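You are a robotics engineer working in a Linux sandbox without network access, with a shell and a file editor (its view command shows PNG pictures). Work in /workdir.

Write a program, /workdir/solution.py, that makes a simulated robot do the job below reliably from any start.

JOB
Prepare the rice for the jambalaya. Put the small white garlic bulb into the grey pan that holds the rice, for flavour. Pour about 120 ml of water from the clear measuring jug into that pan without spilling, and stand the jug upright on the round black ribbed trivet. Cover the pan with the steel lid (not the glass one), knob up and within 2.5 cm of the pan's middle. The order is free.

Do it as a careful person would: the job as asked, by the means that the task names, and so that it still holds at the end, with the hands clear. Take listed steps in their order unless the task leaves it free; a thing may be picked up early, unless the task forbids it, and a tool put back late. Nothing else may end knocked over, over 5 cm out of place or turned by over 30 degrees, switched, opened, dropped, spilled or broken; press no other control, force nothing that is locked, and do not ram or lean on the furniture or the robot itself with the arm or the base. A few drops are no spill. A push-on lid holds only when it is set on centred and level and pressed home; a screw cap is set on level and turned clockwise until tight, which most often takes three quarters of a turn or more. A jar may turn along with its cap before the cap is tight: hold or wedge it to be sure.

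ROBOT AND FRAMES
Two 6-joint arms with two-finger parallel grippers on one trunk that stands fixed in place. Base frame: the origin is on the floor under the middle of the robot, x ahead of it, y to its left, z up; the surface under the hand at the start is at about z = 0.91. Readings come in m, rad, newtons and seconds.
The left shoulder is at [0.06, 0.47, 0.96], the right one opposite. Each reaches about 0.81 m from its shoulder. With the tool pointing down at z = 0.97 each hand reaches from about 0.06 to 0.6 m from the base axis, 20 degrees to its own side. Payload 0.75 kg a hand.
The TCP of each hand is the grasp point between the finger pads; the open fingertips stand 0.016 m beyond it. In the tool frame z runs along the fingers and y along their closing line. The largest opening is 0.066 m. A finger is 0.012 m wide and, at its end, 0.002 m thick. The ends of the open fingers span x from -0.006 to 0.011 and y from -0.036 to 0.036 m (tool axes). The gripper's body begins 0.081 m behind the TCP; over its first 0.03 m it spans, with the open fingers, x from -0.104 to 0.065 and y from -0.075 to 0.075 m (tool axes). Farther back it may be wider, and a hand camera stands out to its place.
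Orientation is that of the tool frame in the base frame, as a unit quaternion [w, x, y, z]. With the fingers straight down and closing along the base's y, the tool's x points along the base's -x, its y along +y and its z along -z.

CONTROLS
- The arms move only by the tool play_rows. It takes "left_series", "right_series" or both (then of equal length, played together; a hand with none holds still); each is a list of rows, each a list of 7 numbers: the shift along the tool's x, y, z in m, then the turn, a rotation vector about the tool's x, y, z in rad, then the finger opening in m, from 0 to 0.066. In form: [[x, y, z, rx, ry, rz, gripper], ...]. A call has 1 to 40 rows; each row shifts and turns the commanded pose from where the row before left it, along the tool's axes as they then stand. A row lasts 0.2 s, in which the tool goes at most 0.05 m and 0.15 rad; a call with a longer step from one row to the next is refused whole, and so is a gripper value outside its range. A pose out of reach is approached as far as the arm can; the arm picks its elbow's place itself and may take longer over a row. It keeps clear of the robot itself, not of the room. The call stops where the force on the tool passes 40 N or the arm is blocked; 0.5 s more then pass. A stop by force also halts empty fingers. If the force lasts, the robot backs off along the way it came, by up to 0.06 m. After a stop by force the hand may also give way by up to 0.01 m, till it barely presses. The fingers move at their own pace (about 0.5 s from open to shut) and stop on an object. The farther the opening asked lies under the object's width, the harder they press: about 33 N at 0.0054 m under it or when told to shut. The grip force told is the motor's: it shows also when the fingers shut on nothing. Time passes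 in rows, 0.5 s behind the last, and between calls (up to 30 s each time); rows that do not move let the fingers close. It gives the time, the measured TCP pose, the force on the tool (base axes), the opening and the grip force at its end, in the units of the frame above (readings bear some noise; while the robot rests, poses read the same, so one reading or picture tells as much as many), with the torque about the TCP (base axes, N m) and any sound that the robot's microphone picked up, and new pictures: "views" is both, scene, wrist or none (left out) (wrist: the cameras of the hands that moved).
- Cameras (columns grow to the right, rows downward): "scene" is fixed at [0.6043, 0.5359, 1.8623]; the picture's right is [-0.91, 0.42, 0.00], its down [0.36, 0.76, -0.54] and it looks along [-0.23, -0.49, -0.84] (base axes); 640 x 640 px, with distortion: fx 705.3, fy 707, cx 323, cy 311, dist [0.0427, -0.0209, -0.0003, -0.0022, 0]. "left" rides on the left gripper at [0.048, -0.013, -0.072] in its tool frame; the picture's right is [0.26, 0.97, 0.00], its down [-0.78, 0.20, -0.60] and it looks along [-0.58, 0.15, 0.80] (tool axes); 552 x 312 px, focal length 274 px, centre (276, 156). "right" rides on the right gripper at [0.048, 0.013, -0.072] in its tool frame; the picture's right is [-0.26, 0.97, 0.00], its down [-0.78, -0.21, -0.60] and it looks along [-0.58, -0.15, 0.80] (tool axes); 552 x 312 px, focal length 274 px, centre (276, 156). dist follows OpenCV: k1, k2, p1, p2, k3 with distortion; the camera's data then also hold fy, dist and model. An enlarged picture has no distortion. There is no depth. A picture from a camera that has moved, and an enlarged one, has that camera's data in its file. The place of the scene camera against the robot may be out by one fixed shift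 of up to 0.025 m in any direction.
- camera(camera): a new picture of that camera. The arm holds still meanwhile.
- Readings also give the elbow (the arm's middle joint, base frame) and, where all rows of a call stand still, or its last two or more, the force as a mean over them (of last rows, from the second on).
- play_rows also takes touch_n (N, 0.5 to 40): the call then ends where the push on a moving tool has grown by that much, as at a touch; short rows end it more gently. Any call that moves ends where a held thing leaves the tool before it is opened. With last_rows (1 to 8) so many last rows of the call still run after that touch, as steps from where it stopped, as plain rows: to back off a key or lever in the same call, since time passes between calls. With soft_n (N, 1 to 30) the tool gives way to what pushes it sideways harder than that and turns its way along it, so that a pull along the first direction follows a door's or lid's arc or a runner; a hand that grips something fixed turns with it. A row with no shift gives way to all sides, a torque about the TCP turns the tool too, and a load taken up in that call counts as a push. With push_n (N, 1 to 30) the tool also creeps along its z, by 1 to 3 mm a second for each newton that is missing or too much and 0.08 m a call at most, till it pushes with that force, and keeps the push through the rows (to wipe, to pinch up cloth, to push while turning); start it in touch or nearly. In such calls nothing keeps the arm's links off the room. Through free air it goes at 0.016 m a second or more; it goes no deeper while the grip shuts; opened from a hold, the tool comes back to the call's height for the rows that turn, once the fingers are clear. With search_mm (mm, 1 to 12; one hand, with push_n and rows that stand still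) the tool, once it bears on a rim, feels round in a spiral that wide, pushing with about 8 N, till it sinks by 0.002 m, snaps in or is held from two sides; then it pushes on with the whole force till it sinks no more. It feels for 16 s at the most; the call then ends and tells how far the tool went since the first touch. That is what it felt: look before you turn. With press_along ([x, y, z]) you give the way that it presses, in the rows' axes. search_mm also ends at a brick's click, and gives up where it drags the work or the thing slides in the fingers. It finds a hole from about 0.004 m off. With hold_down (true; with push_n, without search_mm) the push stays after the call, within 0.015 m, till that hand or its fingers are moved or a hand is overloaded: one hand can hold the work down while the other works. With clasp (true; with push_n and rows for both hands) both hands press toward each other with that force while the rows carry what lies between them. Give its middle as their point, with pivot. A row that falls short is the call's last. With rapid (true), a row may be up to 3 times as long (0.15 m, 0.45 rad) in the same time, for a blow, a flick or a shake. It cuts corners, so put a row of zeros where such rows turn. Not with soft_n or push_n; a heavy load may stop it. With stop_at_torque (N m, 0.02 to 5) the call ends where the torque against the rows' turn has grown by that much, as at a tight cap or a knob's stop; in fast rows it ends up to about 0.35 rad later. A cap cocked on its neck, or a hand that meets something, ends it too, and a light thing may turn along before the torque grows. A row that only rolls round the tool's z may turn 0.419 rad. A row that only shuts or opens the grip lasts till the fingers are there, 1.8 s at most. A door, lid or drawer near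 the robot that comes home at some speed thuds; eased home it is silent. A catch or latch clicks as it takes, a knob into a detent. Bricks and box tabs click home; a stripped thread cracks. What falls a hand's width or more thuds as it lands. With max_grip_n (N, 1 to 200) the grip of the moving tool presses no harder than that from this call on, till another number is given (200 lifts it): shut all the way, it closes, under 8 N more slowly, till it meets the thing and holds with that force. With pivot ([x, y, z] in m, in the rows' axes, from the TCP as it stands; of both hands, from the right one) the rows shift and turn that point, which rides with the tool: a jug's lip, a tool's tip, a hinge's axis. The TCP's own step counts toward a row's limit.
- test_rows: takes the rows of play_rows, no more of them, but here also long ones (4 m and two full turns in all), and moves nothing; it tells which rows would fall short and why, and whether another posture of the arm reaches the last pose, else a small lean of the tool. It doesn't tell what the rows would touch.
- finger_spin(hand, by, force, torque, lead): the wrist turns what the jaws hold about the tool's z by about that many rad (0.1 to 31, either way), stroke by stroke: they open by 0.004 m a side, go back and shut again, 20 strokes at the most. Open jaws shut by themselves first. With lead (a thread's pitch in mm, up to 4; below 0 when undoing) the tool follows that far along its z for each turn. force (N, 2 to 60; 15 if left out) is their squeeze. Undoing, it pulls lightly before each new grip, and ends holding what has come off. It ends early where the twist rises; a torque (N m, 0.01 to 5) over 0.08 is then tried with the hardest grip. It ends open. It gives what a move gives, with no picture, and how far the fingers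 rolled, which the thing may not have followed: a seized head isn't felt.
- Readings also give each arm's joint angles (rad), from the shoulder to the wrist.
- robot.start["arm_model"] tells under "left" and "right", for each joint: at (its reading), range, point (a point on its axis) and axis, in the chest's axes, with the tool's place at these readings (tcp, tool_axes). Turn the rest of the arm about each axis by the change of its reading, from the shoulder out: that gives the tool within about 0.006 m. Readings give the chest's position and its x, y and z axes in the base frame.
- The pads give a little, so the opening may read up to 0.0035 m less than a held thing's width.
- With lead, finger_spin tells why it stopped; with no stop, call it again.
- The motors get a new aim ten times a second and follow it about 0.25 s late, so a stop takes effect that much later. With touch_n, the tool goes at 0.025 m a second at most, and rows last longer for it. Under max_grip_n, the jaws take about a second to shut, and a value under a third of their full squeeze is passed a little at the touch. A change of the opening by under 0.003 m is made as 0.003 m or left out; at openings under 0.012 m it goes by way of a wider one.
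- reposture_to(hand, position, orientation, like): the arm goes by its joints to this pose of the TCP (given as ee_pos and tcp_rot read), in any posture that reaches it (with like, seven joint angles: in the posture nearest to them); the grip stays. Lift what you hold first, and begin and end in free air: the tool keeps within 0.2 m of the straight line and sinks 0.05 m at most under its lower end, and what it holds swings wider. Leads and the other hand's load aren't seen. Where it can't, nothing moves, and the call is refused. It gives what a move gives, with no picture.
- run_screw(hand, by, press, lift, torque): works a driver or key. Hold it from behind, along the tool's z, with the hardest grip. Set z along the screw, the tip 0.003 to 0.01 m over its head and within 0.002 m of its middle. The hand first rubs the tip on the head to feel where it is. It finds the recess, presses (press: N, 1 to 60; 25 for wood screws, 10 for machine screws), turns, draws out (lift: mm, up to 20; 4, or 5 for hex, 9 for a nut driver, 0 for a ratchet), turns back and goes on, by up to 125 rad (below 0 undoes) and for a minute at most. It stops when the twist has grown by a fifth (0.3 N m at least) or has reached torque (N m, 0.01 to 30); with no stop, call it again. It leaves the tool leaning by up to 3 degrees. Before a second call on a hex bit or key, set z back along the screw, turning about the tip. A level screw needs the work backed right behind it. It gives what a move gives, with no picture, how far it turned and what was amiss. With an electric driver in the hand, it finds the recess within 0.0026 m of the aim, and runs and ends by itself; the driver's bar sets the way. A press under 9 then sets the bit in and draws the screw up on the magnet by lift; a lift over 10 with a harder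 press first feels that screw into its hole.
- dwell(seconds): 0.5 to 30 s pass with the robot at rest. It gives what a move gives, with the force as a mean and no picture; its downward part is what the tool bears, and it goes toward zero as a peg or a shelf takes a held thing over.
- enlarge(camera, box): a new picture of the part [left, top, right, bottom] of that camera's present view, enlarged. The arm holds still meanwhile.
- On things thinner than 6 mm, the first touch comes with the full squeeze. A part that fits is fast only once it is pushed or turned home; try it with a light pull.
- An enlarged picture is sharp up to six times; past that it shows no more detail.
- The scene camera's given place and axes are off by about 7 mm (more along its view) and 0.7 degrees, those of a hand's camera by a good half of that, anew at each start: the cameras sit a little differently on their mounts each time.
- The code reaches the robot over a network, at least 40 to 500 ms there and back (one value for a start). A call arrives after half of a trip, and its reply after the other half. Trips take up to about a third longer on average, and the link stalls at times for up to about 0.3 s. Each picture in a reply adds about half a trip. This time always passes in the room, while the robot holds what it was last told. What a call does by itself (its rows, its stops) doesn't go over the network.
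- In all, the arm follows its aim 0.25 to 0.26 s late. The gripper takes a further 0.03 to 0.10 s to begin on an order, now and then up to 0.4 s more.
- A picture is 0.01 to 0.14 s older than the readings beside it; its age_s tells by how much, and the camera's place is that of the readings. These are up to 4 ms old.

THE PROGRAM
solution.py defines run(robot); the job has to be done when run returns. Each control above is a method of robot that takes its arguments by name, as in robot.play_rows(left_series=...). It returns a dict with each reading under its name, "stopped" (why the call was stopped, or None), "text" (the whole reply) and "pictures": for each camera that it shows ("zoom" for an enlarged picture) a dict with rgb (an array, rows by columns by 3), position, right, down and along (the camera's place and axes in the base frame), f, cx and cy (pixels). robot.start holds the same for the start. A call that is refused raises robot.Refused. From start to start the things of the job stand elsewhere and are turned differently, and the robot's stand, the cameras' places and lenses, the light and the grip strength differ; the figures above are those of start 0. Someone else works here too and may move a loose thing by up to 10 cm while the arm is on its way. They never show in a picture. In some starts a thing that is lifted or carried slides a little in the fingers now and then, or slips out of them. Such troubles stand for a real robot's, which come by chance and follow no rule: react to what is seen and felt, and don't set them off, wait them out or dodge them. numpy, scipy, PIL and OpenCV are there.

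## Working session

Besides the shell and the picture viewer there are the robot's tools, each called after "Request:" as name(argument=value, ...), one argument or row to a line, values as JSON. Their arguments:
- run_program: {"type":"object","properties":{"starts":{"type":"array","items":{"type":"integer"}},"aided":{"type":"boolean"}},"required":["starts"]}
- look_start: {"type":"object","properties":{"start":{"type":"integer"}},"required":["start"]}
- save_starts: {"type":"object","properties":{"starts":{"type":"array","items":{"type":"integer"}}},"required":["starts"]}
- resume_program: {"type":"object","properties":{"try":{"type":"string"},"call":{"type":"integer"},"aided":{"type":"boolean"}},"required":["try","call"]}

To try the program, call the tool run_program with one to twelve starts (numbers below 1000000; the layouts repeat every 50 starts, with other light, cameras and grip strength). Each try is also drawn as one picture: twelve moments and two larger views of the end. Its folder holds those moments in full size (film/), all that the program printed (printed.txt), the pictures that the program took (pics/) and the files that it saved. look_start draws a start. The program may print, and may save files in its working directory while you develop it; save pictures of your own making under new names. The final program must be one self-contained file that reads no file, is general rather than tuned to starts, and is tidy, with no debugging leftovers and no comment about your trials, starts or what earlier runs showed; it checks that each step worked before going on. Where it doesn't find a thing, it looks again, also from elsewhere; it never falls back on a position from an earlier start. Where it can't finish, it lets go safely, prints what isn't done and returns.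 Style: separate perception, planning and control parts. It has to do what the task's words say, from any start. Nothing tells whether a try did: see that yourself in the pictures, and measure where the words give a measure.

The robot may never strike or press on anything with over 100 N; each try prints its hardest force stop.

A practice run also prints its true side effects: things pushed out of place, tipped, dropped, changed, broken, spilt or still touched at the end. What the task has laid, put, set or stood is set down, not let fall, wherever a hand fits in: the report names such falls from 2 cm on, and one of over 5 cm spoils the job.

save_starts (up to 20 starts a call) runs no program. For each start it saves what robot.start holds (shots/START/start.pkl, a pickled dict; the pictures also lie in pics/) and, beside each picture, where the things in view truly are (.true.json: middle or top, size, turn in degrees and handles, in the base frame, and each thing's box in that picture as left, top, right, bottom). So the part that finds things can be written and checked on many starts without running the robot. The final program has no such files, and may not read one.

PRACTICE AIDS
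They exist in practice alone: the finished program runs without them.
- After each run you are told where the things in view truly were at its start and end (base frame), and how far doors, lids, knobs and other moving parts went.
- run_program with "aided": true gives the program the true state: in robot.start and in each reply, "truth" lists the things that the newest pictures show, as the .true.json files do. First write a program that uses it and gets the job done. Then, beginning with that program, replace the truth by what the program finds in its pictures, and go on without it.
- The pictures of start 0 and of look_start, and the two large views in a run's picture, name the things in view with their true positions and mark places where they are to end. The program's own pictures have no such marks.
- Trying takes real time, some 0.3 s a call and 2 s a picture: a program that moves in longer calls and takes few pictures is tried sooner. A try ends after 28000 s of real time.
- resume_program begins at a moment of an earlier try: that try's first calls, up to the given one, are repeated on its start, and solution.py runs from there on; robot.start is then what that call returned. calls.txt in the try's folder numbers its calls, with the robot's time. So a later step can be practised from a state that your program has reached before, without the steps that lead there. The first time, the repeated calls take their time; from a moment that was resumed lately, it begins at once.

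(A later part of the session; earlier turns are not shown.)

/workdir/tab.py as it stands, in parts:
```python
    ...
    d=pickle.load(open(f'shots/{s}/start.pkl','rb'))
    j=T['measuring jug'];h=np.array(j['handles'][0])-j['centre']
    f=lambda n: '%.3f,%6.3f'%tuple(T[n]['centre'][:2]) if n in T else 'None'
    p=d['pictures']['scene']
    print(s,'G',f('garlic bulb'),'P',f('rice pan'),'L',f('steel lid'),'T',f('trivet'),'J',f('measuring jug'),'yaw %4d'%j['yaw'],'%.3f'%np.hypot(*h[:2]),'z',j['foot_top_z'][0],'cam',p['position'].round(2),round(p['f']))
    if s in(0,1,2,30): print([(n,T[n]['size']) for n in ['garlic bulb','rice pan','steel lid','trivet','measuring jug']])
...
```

```bash
cd /workdir; cat > tab2.py <<'E'
import json,pickle,numpy as np
for s in range(50):
    T={}
    for c in ['scene','left','right']:
        for t in json.load(open(f'shots/{s}/pics/000_{c}.true.json'))['things']:
            if 'centre' in t: T.setdefault(t['name'],t)
            elif t['name']=='trivet': T['tt']=t
    d=pickle.load(open(f'shots/{s}/start.pkl','rb'))
    print(s,T['tt']['top'],T['tt']['yaw'],T.get('oregano jar',{}).get('centre'),T.get('onion',{}).get('centre'),d['right_ee_pos'],d['left_ee_pos'],d['chest position'])
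E
python3 tab2.py | head -50
python3 -c "
import cv2, numpy as np
ims=[cv2.imread(f'shots/{i}/pics/000_right.png') for i in range(12)]
cv2.imwrite(f'pics/r0.png',np.vstack([np.hstack(ims[i:i+3]) for i in range(0,12,3)]))
"
```

```text
0 [0.573, -0.296, 0.928] -92.0 [0.44, -0.58, 0.96] [0.4, 0.84, 0.949] [0.3005, -0.4701, 1.1584] [0.3002, 0.4701, 1.1579] [0.0001, 0.0, 0.9601]
1 [0.59, -0.29, 0.928] 90.0 [0.44, -0.58, 0.96] [0.4, 0.84, 0.949] [0.3003, -0.47, 1.1579] [0.3003, 0.47, 1.1582] [-0.0001, -0.0002, 0.9601]
2 [0.557, -0.247, 0.928] 83.0 [0.44, -0.53, 0.96] None [0.3002, -0.4705, 1.158] [0.3006, 0.4697, 1.1577] [0.0001, 0.0001, 0.9598]
3 [0.58, -0.305, 0.928] -90.0 [0.44, -0.53, 0.96] None [0.3003, -0.47, 1.158] [0.3001, 0.4695, 1.1583] [-0.0001, -0.0001, 0.9601]
4 [0.59, -0.29, 0.928] 90.0 [0.44, -0.58, 0.96] [0.4, 0.84, 0.949] [0.3005, -0.4698, 1.1582] [0.3003, 0.4704, 1.1577] [-0.0001, -0.0, 0.96]
5 [0.59, -0.24, 0.928] 90.0 [0.44, -0.53, 0.96] None [0.3006, -0.4705, 1.1589] [0.3005, 0.4699, 1.1581] [0.0002, 0.0002, 0.96]
6 [0.59, -0.19, 0.928] 90.0 [0.44, -0.48, 0.96] None [0.3005, -0.4696, 1.1584] [0.3004, 0.4699, 1.1578] [0.0001, -0.0001, 0.96]
7 [0.569, -0.189, 0.928] 179.0 [0.44, -0.48, 0.96] None [0.3006, -0.4704, 1.1585] [0.3002, 0.4704, 1.1576] [-0.0001, -0.0001, 0.96]
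8 [0.59, -0.14, 0.928] 90.0 [0.44, -0.43, 0.96] None [0.3005, -0.4701, 1.1583] [0.2874, 0.2071, 1.2208] [0.0002, 0.0, 0.96]
9 [0.565, -0.23, 0.928] -1.0 [0.44, -0.53, 0.96] None [0.3004, -0.4698, 1.1584] [0.3004, 0.4697, 1.1583] [-0.0001, 0.0, 0.9601]
10 [0.569, -0.275, 0.928] -89.0 [0.44, -0.53, 0.96] None [0.3002, -0.4698, 1.1583] [0.3001, 0.4699, 1.1583] [0.0001, -0.0001, 0.9599]
11 [0.683, -0.351, 0.928] 85.0 [0.54, -0.53, 0.96] None [0.3002, -0.4698, 1.1581] [0.3004, 0.4702, 1.158] [-0.0002, 0.0001, 0.9602]
12 [0.631, -0.267, 0.928] 87.0 [0.49, -0.58, 0.96] None [0.3005, -0.4703, 1.1585] [0.2999, 0.47, 1.1581] [-0.0001, -0.0002, 0.9601]
13 [0.64, -0.29, 0.928] 90.0 [0.49, -0.58, 0.96] None [0.3007, -0.4698, 1.1579] [0.3005, 0.4702, 1.1582] [0.0001, 0.0, 0.96]
14 [0.568, -0.269, 0.928] -93.0 [0.44, -0.48, 0.96] None [0.3003, -0.4703, 1.1584] [0.3008, 0.4701, 1.1581] [0.0001, -0.0002, 0.9598]
15 [0.64, -0.24, 0.928] 90.0 [0.49, -0.53, 0.96] None [0.3006, -0.4705, 1.1582] [0.3005, 0.4697, 1.1582] [-0.0002, -0.0, 0.96]
16 [0.599, -0.248, 0.928] -96.0 [0.49, -0.53, 0.96] None [0.3004, -0.4703, 1.1581] [0.2999, 0.4699, 1.1585] [-0.0002, 0.0001, 0.96]
17 [0.626, -0.244, 0.928] -97.0 [0.49, -0.58, 0.96] None [0.3009, -0.4697, 1.1582] [0.3001, 0.4697, 1.1584] [-0.0, 0.0, 0.96]
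18 [0.629, -0.264, 0.928] 178.0 [0.49, -0.53, 0.96] None [0.3005, -0.4704, 1.1581] [0.3002, 0.4701, 1.1581] [-0.0, -0.0, 0.9599]
19 [0.64, -0.24, 0.928] 90.0 [0.49, -0.53, 0.96] None [0.3006, -0.4703, 1.1579] [0.3002, 0.4702, 1.1585] [-0.0, 0.0001, 0.96]
20 [0.556, -0.319, 0.928] -63.0 [0.44, -0.53, 0.96] None [0.3007, -0.4701, 1.158] [0.3003, 0.4705, 1.1582] [0.0, 0.0, 0.9601]
21 [0.568, -0.23, 0.928] 0.0 [0.44, -0.53, 0.96] None [0.3005, -0.4699, 1.1579] [0.3007, 0.4696, 1.1584] [-0.0, 0.0002, 0.9601]
22 [0.59, -0.29, 0.928] 90.0 [0.44, -0.58, 0.96] [0.4, 0.84, 0.949] [0.3003, -0.4707, 1.1583] [0.3001, 0.4699, 1.1579] [-0.0, -0.0001, 0.96]
23 [0.59, -0.24, 0.928] 90.0 [0.44, -0.53, 0.96] None [0.3005, -0.4702, 1.158] [0.3004, 0.4698, 1.1585] [-0.0001, 0.0, 0.96]
24 [0.582, -0.319, 0.928] -2.0 [0.44, -0.58, 0.96] [0.4, 0.84, 0.949] [0.3004, -0.4703, 1.1583] [0.3005, 0.4698, 1.1575] [-0.0, 0.0, 0.96]
25 [0.625, -0.247, 0.928] 179.0 [0.49, -0.53, 0.96] None [0.3003, -0.47, 1.1581] [0.3008, 0.4699, 1.1583] [0.0001, 0.0, 0.9602]
26 [0.59, -0.34, 0.928] 90.0 None [0.4, 0.79, 0.949] [0.284, -0.2131, 1.221] [0.3006, 0.47, 1.1583] [-0.0, 0.0001, 0.9601]
27 [0.69, -0.24, 0.928] 90.0 [0.54, -0.53, 0.96] None [0.3003, -0.4701, 1.1587] [0.3007, 0.4703, 1.1576] [-0.0002, 0.0, 0.96]
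28 [0.625, -0.261, 0.928] -90.0 [0.49, -0.53, 0.96] None [0.3004, -0.47, 1.158] [0.3006, 0.4702, 1.1581] [0.0001, 0.0, 0.9598]
29 [0.59, -0.24, 0.928] 90.0 [0.44, -0.53, 0.96] None [0.3005, -0.4702, 1.1585] [0.3001, 0.4701, 1.1578] [-0.0001, 0.0, 0.9601]
30 [0.624, -0.281, 0.928] -88.0 [0.49, -0.48, 0.96] None [0.3002, -0.4705, 1.1584] [0.3002, 0.4703, 1.1584] [-0.0001, -0.0002, 0.96]
31 [0.58, -0.291, 0.928] -2.0 [0.44, -0.58, 0.96] [0.4, 0.84, 0.949] [0.3003, -0.4703, 1.1581] [0.3004, 0.47, 1.1588] [0.0, -0.0, 0.9599]
32 [0.579, -0.273, 0.928] -3.0 [0.44, -0.53, 0.96] None [0.3004, -0.4704, 1.1579] [0.3006, 0.4706, 1.1578] [0.0, -0.0, 0.9601]
33 [0.59, -0.24, 0.928] 90.0 [0.44, -0.53, 0.96] None [0.3008, -0.4697, 1.1586] [0.3, 0.4703, 1.1583] [-0.0, 0.0001, 0.9599]
34 [0.557, -0.317, 0.928] 98.0 [0.44, -0.53, 0.96] None [0.3005, -0.4704, 1.1583] [0.3004, 0.4702, 1.1582] [0.0, -0.0002, 0.9601]
35 [0.59, -0.29, 0.928] 90.0 [0.44, -0.58, 0.96] [0.4, 0.84, 0.949] [0.3005, -0.4705, 1.1583] [0.3003, 0.4699, 1.1577] [-0.0001, 0.0001, 0.9599]
36 [0.59, -0.29, 0.928] 90.0 [0.44, -0.58, 0.96] [0.4, 0.84, 0.949] [0.3004, -0.4707, 1.1585] [0.3008, 0.4697, 1.1576] [0.0, -0.0001, 0.96]
37 [0.59, -0.19, 0.928] 90.0 [0.44, -0.48, 0.96] None [0.3001, -0.4702, 1.1586] [0.3008, 0.4698, 1.1587] [0.0001, 0.0001, 0.9599]
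38 [0.579, -0.23, 0.928] -178.0 [0.44, -0.53, 0.96] None [0.3008, -0.4701, 1.1584] [0.3003, 0.4696, 1.1582] [-0.0001, -0.0001, 0.9599]
39 [0.59, -0.29, 0.928] 90.0 [0.44, -0.58, 0.96] [0.4, 0.84, 0.949] [0.3, -0.4707, 1.158] [0.3004, 0.4706, 1.1576] [-0.0, 0.0001, 0.9601]
40 [0.627, -0.26, 0.928] 7.0 [0.49, -0.58, 0.96] None [0.3003, -0.4701, 1.1583] [0.3007, 0.4697, 1.1577] [0.0001, -0.0, 0.9599]
41 [0.59, -0.19, 0.928] 90.0 [0.44, -0.48, 0.96] None [0.3009, -0.4704, 1.1583] [0.3003, 0.4697, 1.158] [-0.0001, -0.0002, 0.9598]
42 [0.59, -0.19, 0.928] 90.0 [0.44, -0.48, 0.96] None [0.3005, -0.4701, 1.1588] [0.3005, 0.4702, 1.1583] [-0.0001, -0.0, 0.9599]
43 [0.563, -0.266, 0.928] -107.0 [0.44, -0.48, 0.96] None [0.3007, -0.4703, 1.1582] [0.3006, 0.47, 1.1585] [-0.0001, 0.0002, 0.9598]
44 [0.59, -0.24, 0.928] 90.0 [0.44, -0.53, 0.96] None [0.3003, -0.4702, 1.1582] [0.3003, 0.4701, 1.1581] [0.0, 0.0001, 0.9598]
45 [0.59, -0.19, 0.928] 90.0 [0.44, -0.48, 0.96] None [0.3005, -0.4706, 1.1584] [0.3, 0.4697, 1.1581] [0.0, 0.0001, 0.9599]
46 [0.581, -0.296, 0.928] -94.0 [0.44, -0.58, 0.96] [0.4, 0.84, 0.949] [0.3004, -0.4703, 1.1583] [0.3004, 0.4705, 1.1575] [-0.0, 0.0, 0.9601]
47 [0.587, -0.366, 0.928] -178.0 [0.44, -0.58, 0.96] [0.4, 0.84, 0.949] [0.3003, -0.4705, 1.1583] [0.3, 0.4699, 1.1578] [-0.0001, 0.0002, 0.96]
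48 [0.59, -0.19, 0.928] 90.0 [0.44, -0.48, 0.96] None [0.3003, -0.4706, 1.1584] [0.3008, 0.4699, 1.1583] [-0.0001, 0.0001, 0.9603]
49 [0.64, -0.24, 0.928] 90.0 [0.49, -0.53, 0.96] None [0.3002, -0.4701, 1.1581] [0.3003, 0.4705, 1.1583] [-0.0001, -0.0, 0.96]
```

View /workdir/pics/r0.png

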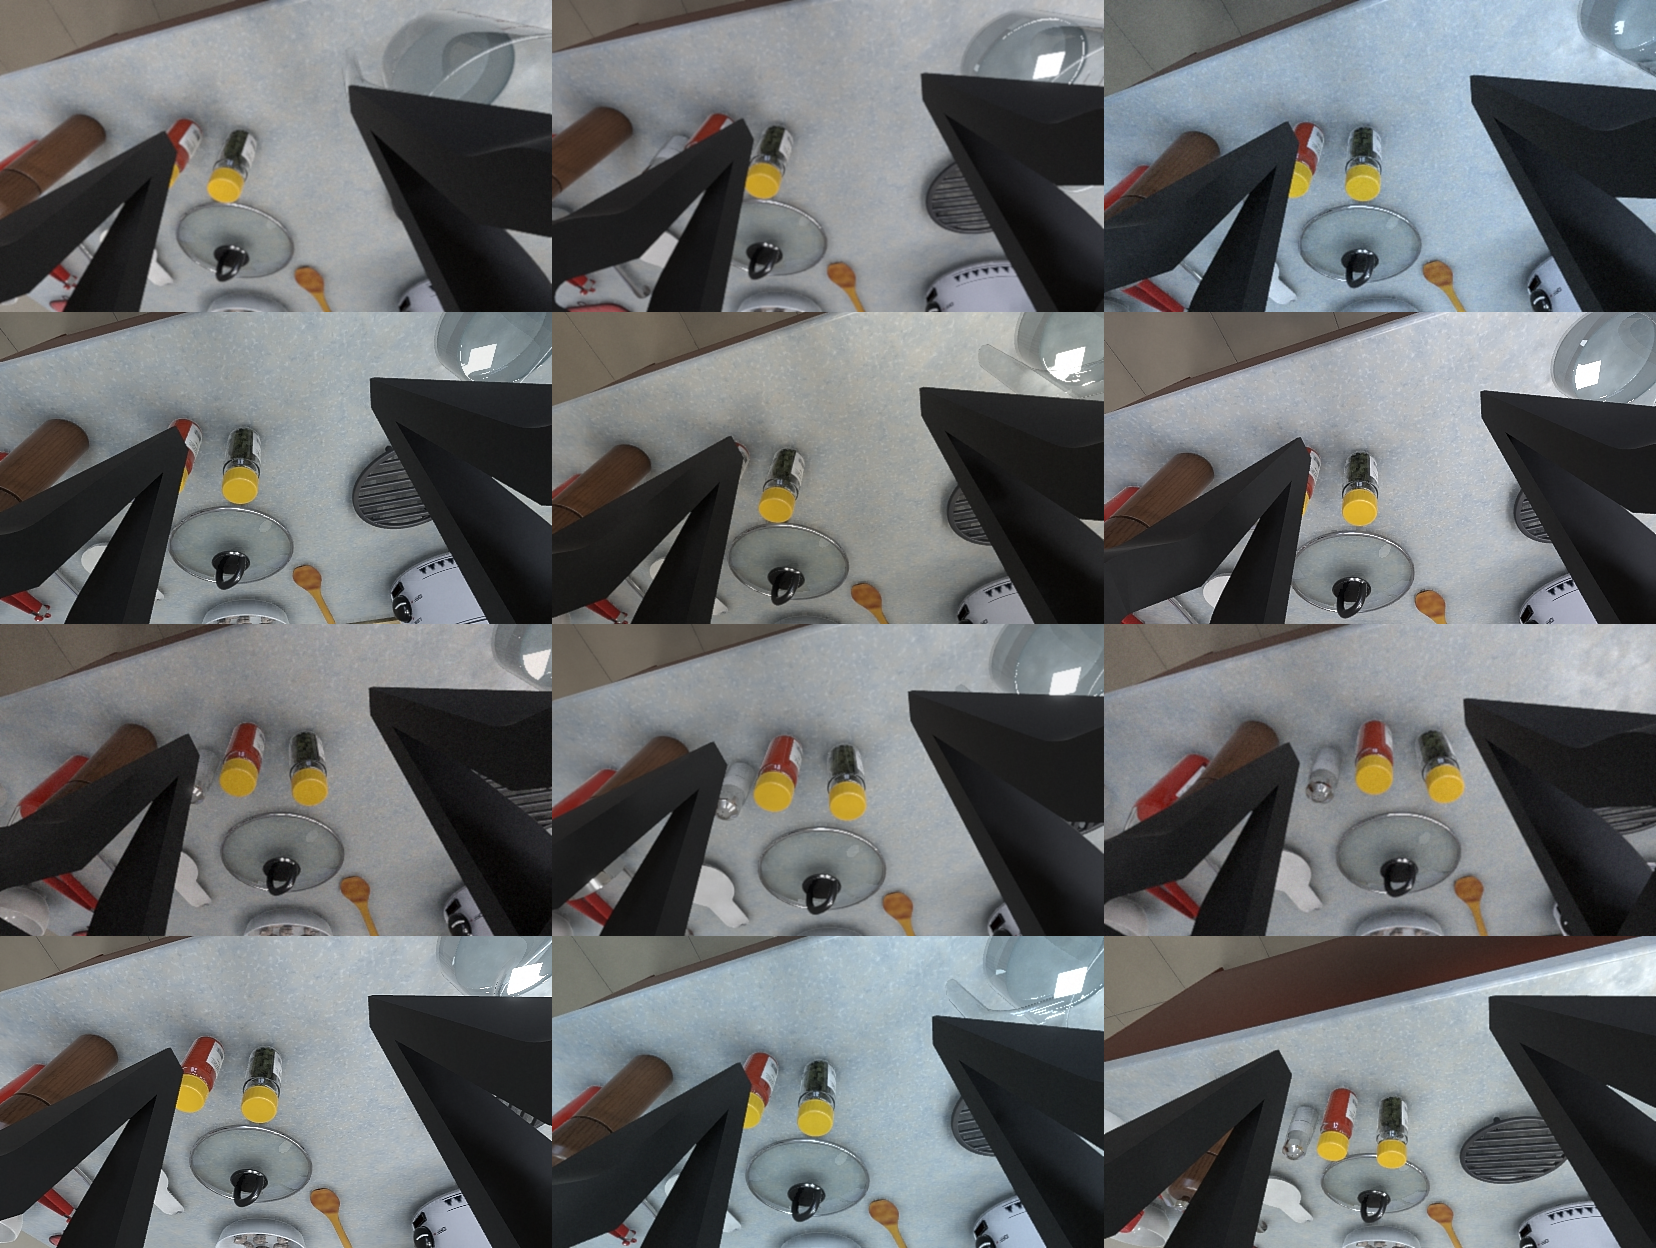

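```bash
mkdir -p /workdir/dev; cd /workdir; cat > dev/base0.py <<'E'
import numpy as np, pickle, cv2
from scipy.spatial.transform import Rotation as Rot
np.set_printoptions(precision=4,suppress=True,linewidth=200)
def quat2R(q): return Rot.from_quat([q[1],q[2],q[3],q[0]]).as_matrix()
def R2quat(R):
    x,y,z,w=Rot.from_matrix(R).as_quat(); return [float(w),float(x),float(y),float(z)]
def Rz(a): return Rot.from_rotvec([0,0,a]).as_matrix()
def Ry(a): return Rot.from_rotvec([0,a,0]).as_matrix()
def Rx(a): return Rot.from_rotvec([a,0,0]).as_matrix()
DOWN=np.diag([-1.,1,-1])
def tool(yaw,pitch=0.): return Rz(yaw)@DOWN@Ry(pitch)
def project(p,X):
    X=np.atleast_2d(X)-p['position']
    z=X@p['along']; x=X@p['right']/z; y=X@p['down']/z
    if 'dist' in p:
        k1,k2,p1,p2,k3=p['dist']; r2=x*x+y*y; g=1+r2*(k1+r2*(k2+r2*k3))
        x,y=x*g+2*p1*x*y+p2*(r2+2*x*x), y*g+p1*(r2+2*y*y)+2*p2*x*y
    return np.stack([p['f']*x+p['cx'],p.get('fy',p['f'])*y+p['cy']],1)
LOG=[]
def rec(tag,r):
    LOG.append((tag,r)); return r
def dump(): pickle.dump(LOG,open('log.pkl','wb'))
def truth(r,name):
    t=r['truth']
    if isinstance(t,dict) and 'things' in t: t=t['things']
    for a in t:
        if a['name']==name and 'centre' in a: return a
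class Arm:
    def __init__(s,robot,side):
        s.robot=robot; s.side=side; s.r=robot.start
        s.p=s.pos().copy(); s.R=s.rot(); s.g=min(0.066,s.r[side+'_gripper_width']+0.0001)
    def pos(s): return np.array(s.r[s.side+'_ee_pos'])
    def rot(s): return quat2R(s.r[s.side+'_tcp_rot'])
    def rows(s,poses,g=None,**kw):
        if g is not None: s.g=g
        rows=[]
        for p,R in poses:
            rows.append([float(v) for v in [*(s.R.T@(p-s.p)),*Rot.from_matrix(s.R.T@R).as_rotvec(),s.g]]); s.p,s.R=np.array(p),R
        for i in range(0,len(rows),40):
            k=dict(kw)
            if i+40<len(rows): k.pop('views',None)
            s.r=s.robot.play_rows(**{s.side+'_series':rows[i:i+40]},**k)
            if s.r['stopped']: print('STOP',s.r['stopped']); break
        return s.r
    def move(s,p=None,R=None,g=None,v=0.03,w=0.12,hold=0,**kw):
        p=s.p if p is None else np.array(p,float); R=s.R if R is None else R
        rv=Rot.from_matrix(s.R.T@R).as_rotvec()
        n=max(1,int(np.ceil(max(np.linalg.norm(p-s.p)/v,np.linalg.norm(rv)/w))))
        poses=[(s.p+(p-s.p)*t,s.R@Rot.from_rotvec(rv*t).as_matrix()) for t in np.arange(1,n+1)/n]
        poses+=[poses[-1]]*hold
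        return s.rows(poses,g,**kw)
    def rep(s,tag=''):
        print(tag,'t',s.r['time_s'],'cmd',s.p,'err',s.pos()-s.p,'rot err deg',np.degrees(Rot.from_matrix(s.rot()@s.R.T).as_rotvec()).round(2),'F',s.r[s.side+'_force'],'T',s.r[s.side+'_ft_torque'],'w',s.r[s.side+'_gripper_width'],s.r[s.side+'_grip_force'],'q',s.r[s.side+'_joint angles'])
def zoom(robot,cam,pic,X,half):
    u,v=project(pic,X)[0]; H,W=pic['rgb'].shape[:2]
    u=np.clip(u,half,W-half); v=np.clip(v,half,H-half)
    return robot.enlarge(camera=cam,box=[int(u-half),int(v-half),int(u-half)+2*half,int(v-half)+2*half])
E
cat > dev/e1.py <<'E'
def run(robot):
    st=robot.start; print(st['truth'])
    sc=st['pictures']['scene']
    for n,h in [('measuring jug',75),('garlic bulb',53),('steel lid',80),('rice pan',80)]:
        r=rec(n,zoom(robot,'scene',sc,truth(st,n)['centre'],h))
    print(r['text']); print({k:(v.shape if k=='rgb' else v) for k,v in r['pictures']['zoom'].items()}); print(r.keys())
    A=Arm(robot,'right'); A.rep()
    for i in range(2):
        A.move(hold=2); A.rep('still')
    print(A.r['text'])
    J=truth(st,'measuring jug'); c=np.array(J['centre']); yaw=np.radians(J['yaw'])
    d=np.array([np.cos(yaw),np.sin(yaw),0]); 
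    A.move([0.3,-0.47,1.25]); A.rep()
    h=np.array(J['handles'][0])
    # camera side (tool +x) away from jug: tool x = d
    R=tool(yaw+np.pi)
    A.move([h[0],h[1],1.22],R,views='both'); A.rep('above'); rec('above',A.r); print(A.r['text']); print(A.r['truth'])
    A.move([h[0],h[1],1.12],R,views='both'); A.rep('above2'); rec('above2',A.r)
    r=rec('z',robot.enlarge(camera='right',box=[138,0,414,156]))
    print({k:(v.shape if k=='rgb' else v) for k,v in r['pictures']['zoom'].items()})
    r=rec('z',robot.enlarge(camera='right',box=[0,0,552,312]))
    print({k:(v.shape if k=='rgb' else v) for k,v in r['pictures']['zoom'].items()})
    for g in [0.04,0.02,0.0]:
        A.move(g=g,hold=3,views='wrist'); A.rep('g'); rec('g',A.r)
    for i in range(3):
        A.move(hold=2); A.rep('still')
    dump()
E
cat dev/base0.py dev/e1.py > solution.py
```

```text
(no output)
```

Request:
run_program(
  starts=[0],
  aided=true,
)

```text
start 0: the program ran to its end; ended at 22 s after 17 calls; force stops 0; side effects: none; picture: runs/004_start0/film.png
truly, at the start (base frame, m): garlic bulb middle [0.419, 0.234, 0.936], turned 19.0 degrees; rice pan middle [0.514, -0.023, 0.962], turned 19.0 degrees; measuring jug middle [0.374, -0.356, 0.982], turned -111.0 degrees; trivet top [0.573, -0.296, 0.928], turned -92.0 degrees; steel lid middle [0.601, 0.253, 0.937], turned -112.0 degrees; rice pan rim top [0.514, -0.023, 1.014], turned 19.0 degrees; lid middle [0.44, -0.58, 1.004], turned 90.0 degrees; lid middle [0.41, -0.65, 1.004], turned 90.0 degrees; oregano jar middle [0.44, -0.58, 0.96], turned 90.0 degrees; paprika jar middle [0.41, -0.65, 0.96], turned 90.0 degrees; salt shaker middle [0.43, -0.72, 0.954], turned 90.0 degrees; pepper mill middle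 [0.38, -0.8, 1.0], turned 90.0 degrees; trivet middle [0.573, -0.296, 0.919], turned -92.0 degrees; onion middle [0.4, 0.84, 0.949], turned 90.0 degrees
truly, at the end (base frame, m): garlic bulb middle [0.419, 0.234, 0.936], turned 19.0 degrees; rice pan middle [0.514, -0.023, 0.962], turned 19.0 degrees; measuring jug middle [0.374, -0.356, 0.982], turned -111.0 degrees; trivet top [0.573, -0.296, 0.928], turned -92.0 degrees; steel lid middle [0.601, 0.253, 0.937], turned -112.0 degrees; rice pan rim top [0.514, -0.023, 1.014], turned 19.0 degrees; lid middle [0.44, -0.58, 1.004], turned 90.0 degrees; oregano jar middle [0.44, -0.58, 0.96], turned 90.0 degrees; lid middle [0.41, -0.65, 1.004], turned 90.0 degrees; paprika jar middle [0.41, -0.65, 0.96], turned 90.0 degrees; trivet middle [0.573, -0.296, 0.919], turned -92.0 degrees; salt shaker middle [0.43, -0.72, 0.954], turned 90.0 degrees; pepper mill middle [0.38, -0.8, 1.0], turned 90.0 degrees; glass lid middle [0.665, -0.67, 0.949], turned 115.0 degrees; onion middle [0.4, 0.84, 0.949], turned 90.0 degrees
1]}, {'name': 'trivet', 'centre': [0.573, -0.296, 0.919], 'size': [0.18, 0.18, 0.018], 'yaw': -92.0, 'tilt': 0, 'foot_top_z': [0.91, 0.928]}, {'name': 'salt shaker', 'centre': [0.43, -0.72, 0.954], 'size': [0.042, 0.042, 0.088], 'yaw': 90.0, 'tilt': 0, 'foot_top_z': [0.91, 0.998]}, {'name': 'pepper mill', 'centre': [0.38, -0.8, 1.0], 'size': [0.056, 0.056, 0.18], 'yaw': 90.0, 'tilt': 0, 'foot_top_z': [0.91, 1.09]}, {'name': 'onion', 'centre': [0.4, 0.84, 0.949], 'size': [0.074, 0.074, 0.078], 'yaw': 90.0, 'tilt': 0, 'foot_top_z': [0.91, 0.988]}]
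above2 t 10.7 cmd [ 0.345 -0.431  1.12 ] err [ 0.0037  0.0008 -0.0139] rot err deg [-0.24  0.95 -0.1 ] F [12.4, 2.9, 7.5] T [-0.15, 0.22, -0.05] w 0.0659 0.0 q [0.14, -0.204, 0.0, 1.641, -0.003, 1.723, -1.063]
{'position': array([ 0.3199, -0.4699,  1.1786]), 'right': array([-0.8101,  0.5862,  0.012 ]), 'down': array([0.481 , 0.6528, 0.5852]), 'along': array([ 0.3353,  0.4798, -0.8108]), 'f': 548.5, 'cx': 276.0, 'cy': 312.0, 'age_s': 0.114, 'rgb': (312, 552, 3)}
{'position': array([ 0.3199, -0.4699,  1.1786]), 'right': array([-0.8101,  0.5862,  0.012 ]), 'down': array([0.481 , 0.6527, 0.5851]), 'along': array([ 0.3352,  0.4798, -0.8108]), 'f': 274.2, 'cx': 276.0, 'cy': 156.0, 'age_s': 0.106, 'rgb': (312, 552, 3)}
g t 13.5 cmd [ 0.345 -0.431  1.12 ] err [ 0.0027  0.0007 -0.0151] rot err deg [-0.27  0.79 -0.1 ] F [11.8, 1.7, 7.9] T [-0.12, 0.31, -0.02] w 0.0399 0.1 q [0.14, -0.209, 0.0, 1.651, -0.003, 1.716, -1.063]
g t 15.4 cmd [ 0.345 -0.431  1.12 ] err [ 0.0026  0.0007 -0.0152] rot err deg [-0.27  0.79 -0.1 ] F [9.0, 0.2, 4.0] T [-0.12, 0.32, 0.0] w 0.0199 0.0 q [0.14, -0.209, 0.0, 1.651, -0.003, 1.716, -1.063]
g t 17.3 cmd [ 0.345 -0.431  1.12 ] err [ 0.0025  0.0008 -0.0151] rot err deg [-0.27  0.79 -0.1 ] F [8.2, 0.6, 4.3] T [-0.08, 0.31, -0.01] w 0.0 25.5 q [0.14, -0.211, 0.0, 1.653, -0.003, 1.714, -1.063]
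still t 18.8 cmd [ 0.345 -0.431  1.12 ] err [ 0.0024  0.0008 -0.0151] rot err deg [-0.27  0.79 -0.1 ] F [8.8, 1.4, 3.6] T [-0.09, 0.3, -0.03] w 0.0 26.2 q [0.14, -0.211, 0.0, 1.653, -0.003, 1.714, -1.063]
still t 20.2 cmd [ 0.345 -0.431  1.12 ] err [ 0.0023  0.0008 -0.015 ] rot err deg [-0.27  0.79 -0.1 ] F [8.3, 0.1, 2.8] T [-0.06, 0.25, -0.03] w 0.0 25.8 q [0.14, -0.211, 0.0, 1.653, -0.003, 1.714, -1.063]
still t 21.6 cmd [ 0.345 -0.431  1.12 ] err [ 0.0023  0.0008 -0.015 ] rot err deg [-0.27  0.79 -0.1 ] F [7.7, 0.9, 2.8] T [-0.09, 0.25, -0.06] w 0.0 25.8 q [0.14, -0.213, 0.0, 1.653, -0.003, 1.714, -1.063]
```

```bash
cd /workdir/runs/004_start0; ls . pics film; cut -c1-330 printed.txt | head -70; cat calls.txt | cut -c1-200 | head
```

```text
.:
calls.txt
film
film.png
log.pkl
pics
printed.txt
solution.py

film:
00_0s.png
01_0s.png
02_6s.png
03_6s.png
04_9s.png
05_9s.png
06_11s.png
07_11s.png
08_17s.png
09_17s.png
10_22s.png
11_22s.png

pics:
000_left.json
000_left.png
000_right.json
000_right.png
000_scene.json
000_scene.png
001_zoom.json
001_zoom.png
002_zoom.json
002_zoom.png
003_zoom.json
003_zoom.png
004_zoom.json
004_zoom.png
009_right.json
009_right.png
009_scene.json
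009_scene.png
010_right.json
010_right.png
010_scene.json
010_scene.png
011_zoom.json
011_zoom.png
012_zoom.json
012_zoom.png
013_right.json
013_right.png
014_right.json
014_right.png
015_right.json
015_right.png
[{'name': 'garlic bulb', 'centre': [0.419, 0.234, 0.936], 'size': [0.056, 0.056, 0.051], 'yaw': 19.0, 'tilt': 0, 'foot_top_z': [0.91, 0.961]}, {'name': 'rice pan', 'centre': [0.514, -0.023, 0.962], 'size': [0.193, 0.193, 0.104], 'yaw': 19.0, 'tilt': 0, 'foot_top_z': [0.91, 1.014]}, {'name': 'measuring jug', 'centre': [0.374, -0.
4.01 times; it has an f, cx and cy of its own
{'position': array([0.6043, 0.5359, 1.8623]), 'right': array([-0.9061,  0.423 ,  0.    ]), 'down': array([ 0.3552,  0.7608, -0.5432]), 'along': array([-0.2298, -0.4922, -0.8396]), 'f': 2829.3, 'cx': 735.3, 'cy': 236.0, 'age_s': 0.11, 'rgb': (640, 640, 3)}
dict_keys(['stopped', 'text', '4.01 times; it has an f, cx and cy of its own', 'truth', 'pictures'])
 t 0.0 cmd [ 0.3005 -0.4701  1.1584] err [0. 0. 0.] rot err deg [0. 0. 0.] F [-0.2, 0.2, -0.7] T [0.03, 0.01, 0.01] w 0.0659 0.1 q [-0.003, -0.335, 0.0, 1.583, 0.002, 1.901, 0.002]
still t 2.9 cmd [ 0.3005 -0.4701  1.1584] err [-0.0001  0.0005  0.    ] rot err deg [ 0.23 -0.   -0.  ] F [0.7, 1.7, 0.6] T [-0.08, -0.01, -0.01] w 0.0659 0.0 q [-0.003, -0.335, 0.0, 1.583, 0.005, 1.901, 0.002]
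still t 4.3 cmd [ 0.3005 -0.4701  1.1584] err [-0.0001  0.0004  0.    ] rot err deg [ 0.23 -0.   -0.  ] F [0.7, 0.0, -0.1] T [-0.11, 0.0, -0.08] w 0.0659 0.0 q [-0.003, -0.335, 0.0, 1.583, 0.005, 1.901, 0.002]
time_s: 4.3
left_ee_pos: [0.3003, 0.4702, 1.158]
left_tcp_rot: [-0.003, 0.0, 1.0, 0.003]
left_force: [-1.5, 0.7, -1.6]
left_mean force: [-1.55, 0.96, -1.54]
left_ft_torque: [-0.11, -0.01, -0.06]
left_gripper_width: 0.0659
left_grip_force: 0.1
left_joint angles: [0.003, -0.337, 0.0, 1.585, -0.005, 1.901, 0.002]
left_elbow: [0.0169, 0.47, 1.2628]
right_ee_pos: [0.3004, -0.4697, 1.1584]
right_tcp_rot: [-0.003, 0.002, 1.0, 0.003]
right_force: [0.7, 0.0, -0.1]
right_mean force: [0.55, 0.61, 0.64]
right_ft_torque: [-0.11, 0.0, -0.08]
right_gripper_width: 0.0659
right_grip_force: 0.0
right_joint angles: [-0.003, -0.335, 0.0, 1.583, 0.005, 1.901, 0.002]
right_elbow: [0.0172, -0.4702, 1.2631]
right joints allow a turn about the tool's z of: [2.967, -2.967]
chest position: [0.0001, 0.0, 0.9601]
chest axes: [[1.0, 0.0, 0.0], [0.0, 1.0, 0.0], [0.0, 0.0, 1.0]]
 t 5.9 cmd [ 0.3  -0.47  1.25] err [-0.0017  0.0001 -0.0104] rot err deg [ 0.11 -0.11 -0.  ] F [-9.5, -1.4, -14.5] T [0.09, -0.33, 0.05] w 0.0659 0.1 q [-0.002, -0.213, 0.0, 1.168, 0.005, 2.194, 0.003]
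above t 8.8 cmd [ 0.345 -0.431  1.22 ] err [-0.0016 -0.0009 -0.008 ] rot err deg [ 0.01 -0.41 -0.51] F [-3.2, -1.4, 1.2] T [-0.08, 0.29, -0.05] w 0.0659 0.1 q [0.136, -0.12, 0.0, 1.18, -0.003, 2.075, -1.061]
time_s: 8.8
left_ee_pos: [0.3003, 0.4702, 1.1581]
left_tcp_rot: [-0.003, 0.0, 1.0, 0.003]
left_force: [-0.7, 0.6, -1.0]
left_ft_torque: [-0.06, -0.02, -0.06]
left_gripper_width: 0.0659
left_grip_force: 0.0
left_joint angles: [0.003, -0.337, 0.0, 1.585, -0.005, 1.901, 0.002]
left_elbow: [0.0169, 0.47, 1.2628]
right_ee_pos: [0.3434, -0.4319, 1.212]
right_tcp_rot: [0.003, -0.563, 0.827, -0.002]
right_force: [-3.2, -1.4, 1.2]
right_ft_torque: [-0.08, 0.29, -0.05]
right_gripper_width: 0.0659
right_grip_force: 0.1
right_joint angles: [0.136, -0.12, 0.0, 1.18, -0.003, 2.075, -1.061]
right_elbow: [0.0829, -0.467, 1.265]
right joints allow a turn about the tool's z of: [4.014, -1.92]
chest position: [0.0001, 0.0, 0.9601]
chest axes: [[1.0, 0.0, 0.0], [0.0, 1.0, 0.0], [0.0, 0.0, 1.0]]
[{'name': 'garlic bulb', 'centre': [0.419, 0.234, 0.936], 'size': [0.056, 0.056, 0.051], 'yaw': 19.0, 'tilt': 0, 'foot_top_z': [0.91, 0.961]}, {'name': 'rice pan', 'centre': [0.514, -0.023, 0.962], 'size': [0.193, 0.193, 0.104], 'yaw': 19.0, 'tilt': 0, 'foot_top_z': [0.91, 1.014]}, {'name': 'measuring jug', 'centre': [0.374, -0.
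above2 t 10.7 cmd [ 0.345 -0.431  1.12 ] err [ 0.0037  0.0008 -0.0139] rot err deg [-0.24  0.95 -0.1 ] F [12.4, 2.9, 7.5] T [-0.15, 0.22, -0.05] w 0.0659 0.0 q [0.14, -0.204, 0.0, 1.641, -0.003, 1.723, -1.063]
{'position': array([ 0.3199, -0.4699,  1.1786]), 'right': array([-0.8101,  0.5862,  0.012 ]), 'down': array([0.481 , 0.6528, 0.5852]), 'along': array([ 0.3353,  0.4798, -0.8108]), 'f': 548.5, 'cx': 276.0, 'cy': 312.0, 'age_s': 0.114, 'rgb': (312, 552, 3)}
{'position': array([ 0.3199, -0.4699,  1.1786]), 'right': array([-0.8101,  0.5862,  0.012 ]), 'down': array([0.481 , 0.6527, 0.5851]), 'along': array([ 0.3352,  0.4798, -0.8108]), 'f': 274.2, 'cx': 276.0, 'cy': 156.0, 'age_s': 0.106, 'rgb': (312, 552, 3)}
g t 13.5 cmd [ 0.345 -0.431  1.12 ] err [ 0.0027  0.0007 -0.0151] rot err deg [-0.27  0.79 -0.1 ] F [11.8, 1.7, 7.9] T [-0.12, 0.31, -0.02] w 0.0399 0.1 q [0.14, -0.209, 0.0, 1.651, -0.003, 1.716, -1.063]
g t 15.4 cmd [ 0.345 -0.431  1.12 ] err [ 0.0026  0.0007 -0.0152] rot err deg [-0.27  0.79 -0.1 ] F [9.0, 0.2, 4.0] T [-0.12, 0.32, 0.0] w 0.0199 0.0 q [0.14, -0.209, 0.0, 1.651, -0.003, 1.716, -1.063]
g t 17.3 cmd [ 0.345 -0.431  1.12 ] err [ 0.0025  0.0008 -0.0151] rot err deg [-0.27  0.79 -0.1 ] F [8.2, 0.6, 4.3] T [-0.08, 0.31, -0.01] w 0.0 25.5 q [0.14, -0.211, 0.0, 1.653, -0.003, 1.714, -1.063]
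still t 18.8 cmd [ 0.345 -0.431  1.12 ] err [ 0.0024  0.0008 -0.0151] rot err deg [-0.27  0.79 -0.1 ] F [8.8, 1.4, 3.6] T [-0.09, 0.3, -0.03] w 0.0 26.2 q [0.14, -0.211, 0.0, 1.653, -0.003, 1.714, -1.063]
still t 20.2 cmd [ 0.345 -0.431  1.12 ] err [ 0.0023  0.0008 -0.015 ] rot err deg [-0.27  0.79 -0.1 ] F [8.3, 0.1, 2.8] T [-0.06, 0.25, -0.03] w 0.0 25.8 q [0.14, -0.211, 0.0, 1.653, -0.003, 1.714, -1.063]
still t 21.6 cmd [ 0.345 -0.431  1.12 ] err [ 0.0023  0.0008 -0.015 ] rot err deg [-0.27  0.79 -0.1 ] F [7.7, 0.9, 2.8] T [-0.09, 0.25, -0.06] w 0.0 25.8 q [0.14, -0.213, 0.0, 1.653, -0.003, 1.714, -1.063]
1 0.2 s enlarge
2 0.6 s enlarge
3 1.0 s enlarge
4 1.4 s enlarge
5 2.9 s play_rows
6 4.3 s play_rows
7 5.9 s play_rows
8 8.8 s play_rows
9 10.7 s play_rows
10 11.2 s enlarge
```

```bash
cd /workdir/runs/004_start0; python3 -c "
import cv2, numpy as np
ims=[cv2.imread(f'pics/00{i}_zoom.png') for i in range(1,5)]
cv2.imwrite('/workdir/pics/a.png',np.vstack([np.hstack(ims[:2]),np.hstack(ims[2:])]))
ims=[cv2.imread(f'pics/{n}.png') for n in ['009_right','010_right','011_zoom','013_right','014_right','015_right']]
cv2.imwrite('/workdir/pics/b.png',np.vstack([np.hstack(ims[:2]),np.hstack(ims[2:4]),np.hstack(ims[4:])]))
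"
```

```text
(no output)
```

View /workdir/pics/a.png

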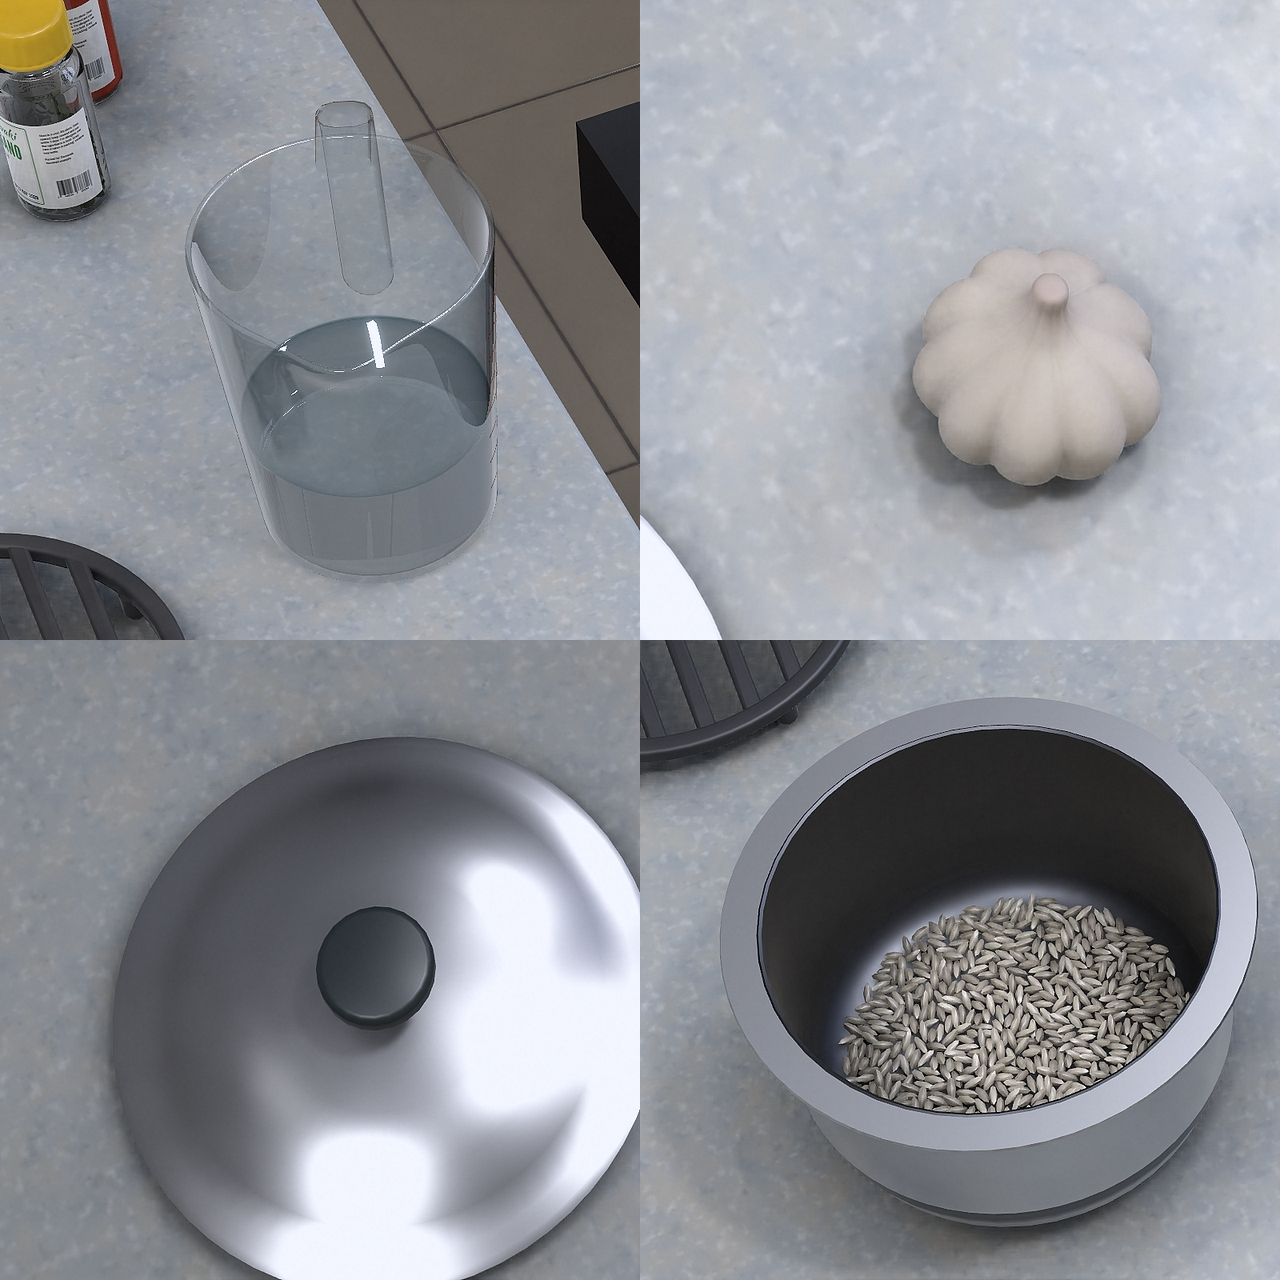

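View /workdir/pics/b.png

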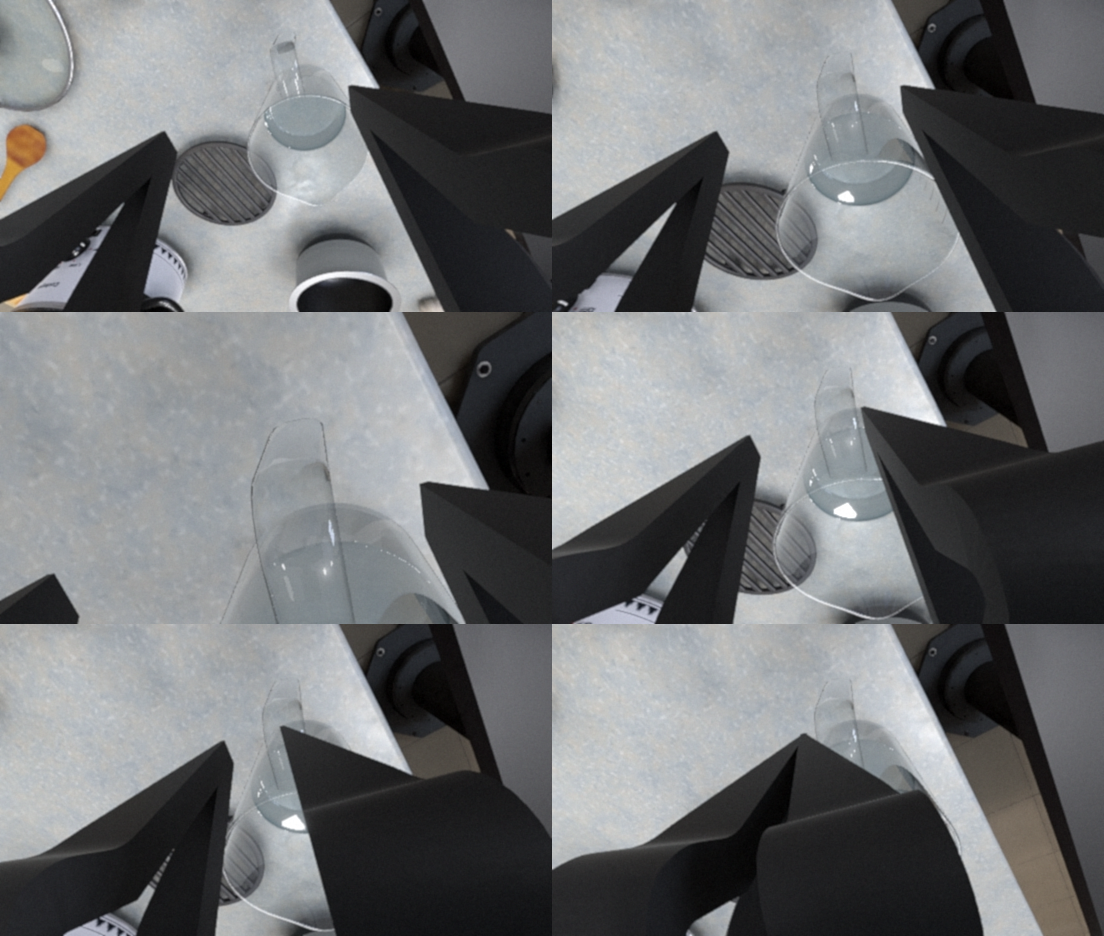

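```bash
cd /workdir
cat >> dev/base0.py <<'E'
L1,L2,L3,OFF=0.3059,0.3,0.1997,0.1965
LO=np.array([-3.05,-1.815,0.035,-3.05,-1.83,-3.05]); HI=np.array([3.05,1.22,3.1,3.05,2.199,3.05])
def shoulder(side): return np.array([0.06,0.47 if side=='left' else -0.47,0.96])
def fk(side,q):
    s=-1 if side=='left' else 1
    B=Rz(s*q[0]); e=shoulder(side)+B@Ry(q[1]+OFF)[:,2]*L1; F=B@Ry(q[1]+q[2]); w=e+F[:,2]*L2
    R=F@Rz(s*q[3])@Ry(q[4])@Rz(s*q[5]); return w+R[:,2]*L3,R,e,w
def ik(side,p,R):
    s=-1 if side=='left' else 1
    w=np.array(p)-R[:,2]*L3-shoulder(side); D=np.linalg.norm(w)
    if D>L1+L2-1e-4 or D<0.05: return []
    a=np.arctan2(w[1],w[0]); r=np.hypot(w[0],w[1])
    q2=np.arctan2(r,w[2])-np.arccos((L1*L1+D*D-L2*L2)/(2*L1*D))-OFF
    q3=np.pi-np.arccos((L1*L1+L2*L2-D*D)/(2*L1*L2))+OFF
    M=(Rz(a)@Ry(q2+q3)).T@R; out=[]
    for k in (1,-1):
        q=np.array([s*a,q2,q3,s*np.arctan2(k*M[1,2],k*M[0,2]),k*np.arccos(np.clip(M[2,2],-1,1)),s*np.arctan2(k*M[2,1],-k*M[2,0])])
        if np.all(q>LO) and np.all(q<HI): out.append(q)
    return out
def q6(r,side): return np.delete(np.array(r[side+'_joint angles']),2)
def q7(q): return [float(v) for v in np.insert(q,2,0)]
def repost(A,p,R,like=None):
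    sols=ik(A.side,p,R); ref=q6(A.r,A.side) if like is None else like
    q=min(sols,key=lambda q:np.abs(q-ref).sum())
    A.r=A.robot.reposture_to(hand=A.side,position=[float(v) for v in p],orientation=R2quat(R),like=q7(q)); A.p=np.array(p,float); A.R=R
    return A.r
E
cat > dev/t.py <<'E'
exec(open('dev/base0.py').read())
print(fk('right',[0.14, -0.204, 1.641, -0.003, 1.723, -1.063])[:2], tool(np.radians(69)))
print(fk('left',[0.00175, -0.3365, 1.58581, -0.00262, 1.90066, 0.00175])[:3])
print(tool(0,-0.5)[:,2],tool(0,0.5)[:,2])
c=np.array([0.374,-0.356,0.99])
for yaw,pitch,d in [(-21,-50,0.14),(-21,-40,0.14),(69,-50,0.16),(20,-50,0.16)]:
    u=Rz(np.radians(yaw))[:,0]
    print(ik('right',c-u*d+[0,0,0.02],tool(np.radians(yaw),np.radians(pitch))))
E
python3 dev/t.py
```

```text
(array([ 0.3486, -0.4299,  1.1062]), array([[-0.3599, -0.9328, -0.0178],
       [-0.9329,  0.36  , -0.0055],
       [ 0.0115,  0.0146, -0.9998]])) [[-0.3584 -0.9336  0.    ]
 [-0.9336  0.3584  0.    ]
 [ 0.      0.     -1.    ]]
(array([0.3003, 0.4701, 1.158 ]), array([[-1.    , -0.0008, -0.0084],
       [-0.0008,  1.    ,  0.0025],
       [ 0.0084,  0.0025, -1.    ]]), array([0.0173, 0.4701, 1.2629]))
[ 0.4794  0.     -0.8776] [-0.4794  0.     -0.8776]
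[array([ 1.388 , -0.3633,  2.3576, -0.8637,  1.4338,  2.0107]), array([ 1.388 , -0.3633,  2.3576,  2.2779, -1.4338, -1.1309])]
[array([ 1.2776, -0.4095,  2.3061, -0.7133,  1.3689,  1.8382]), array([ 1.2776, -0.4095,  2.3061,  2.4283, -1.3689, -1.3034])]
[array([-0.7233, -0.204 ,  2.2139,  0.8012,  1.5397, -2.1283]), array([-0.7233, -0.204 ,  2.2139, -2.3404, -1.5397,  1.0133])]
[array([ 0.3363, -1.3175,  2.7365,  0.013 ,  0.85  , -0.0168])]
```

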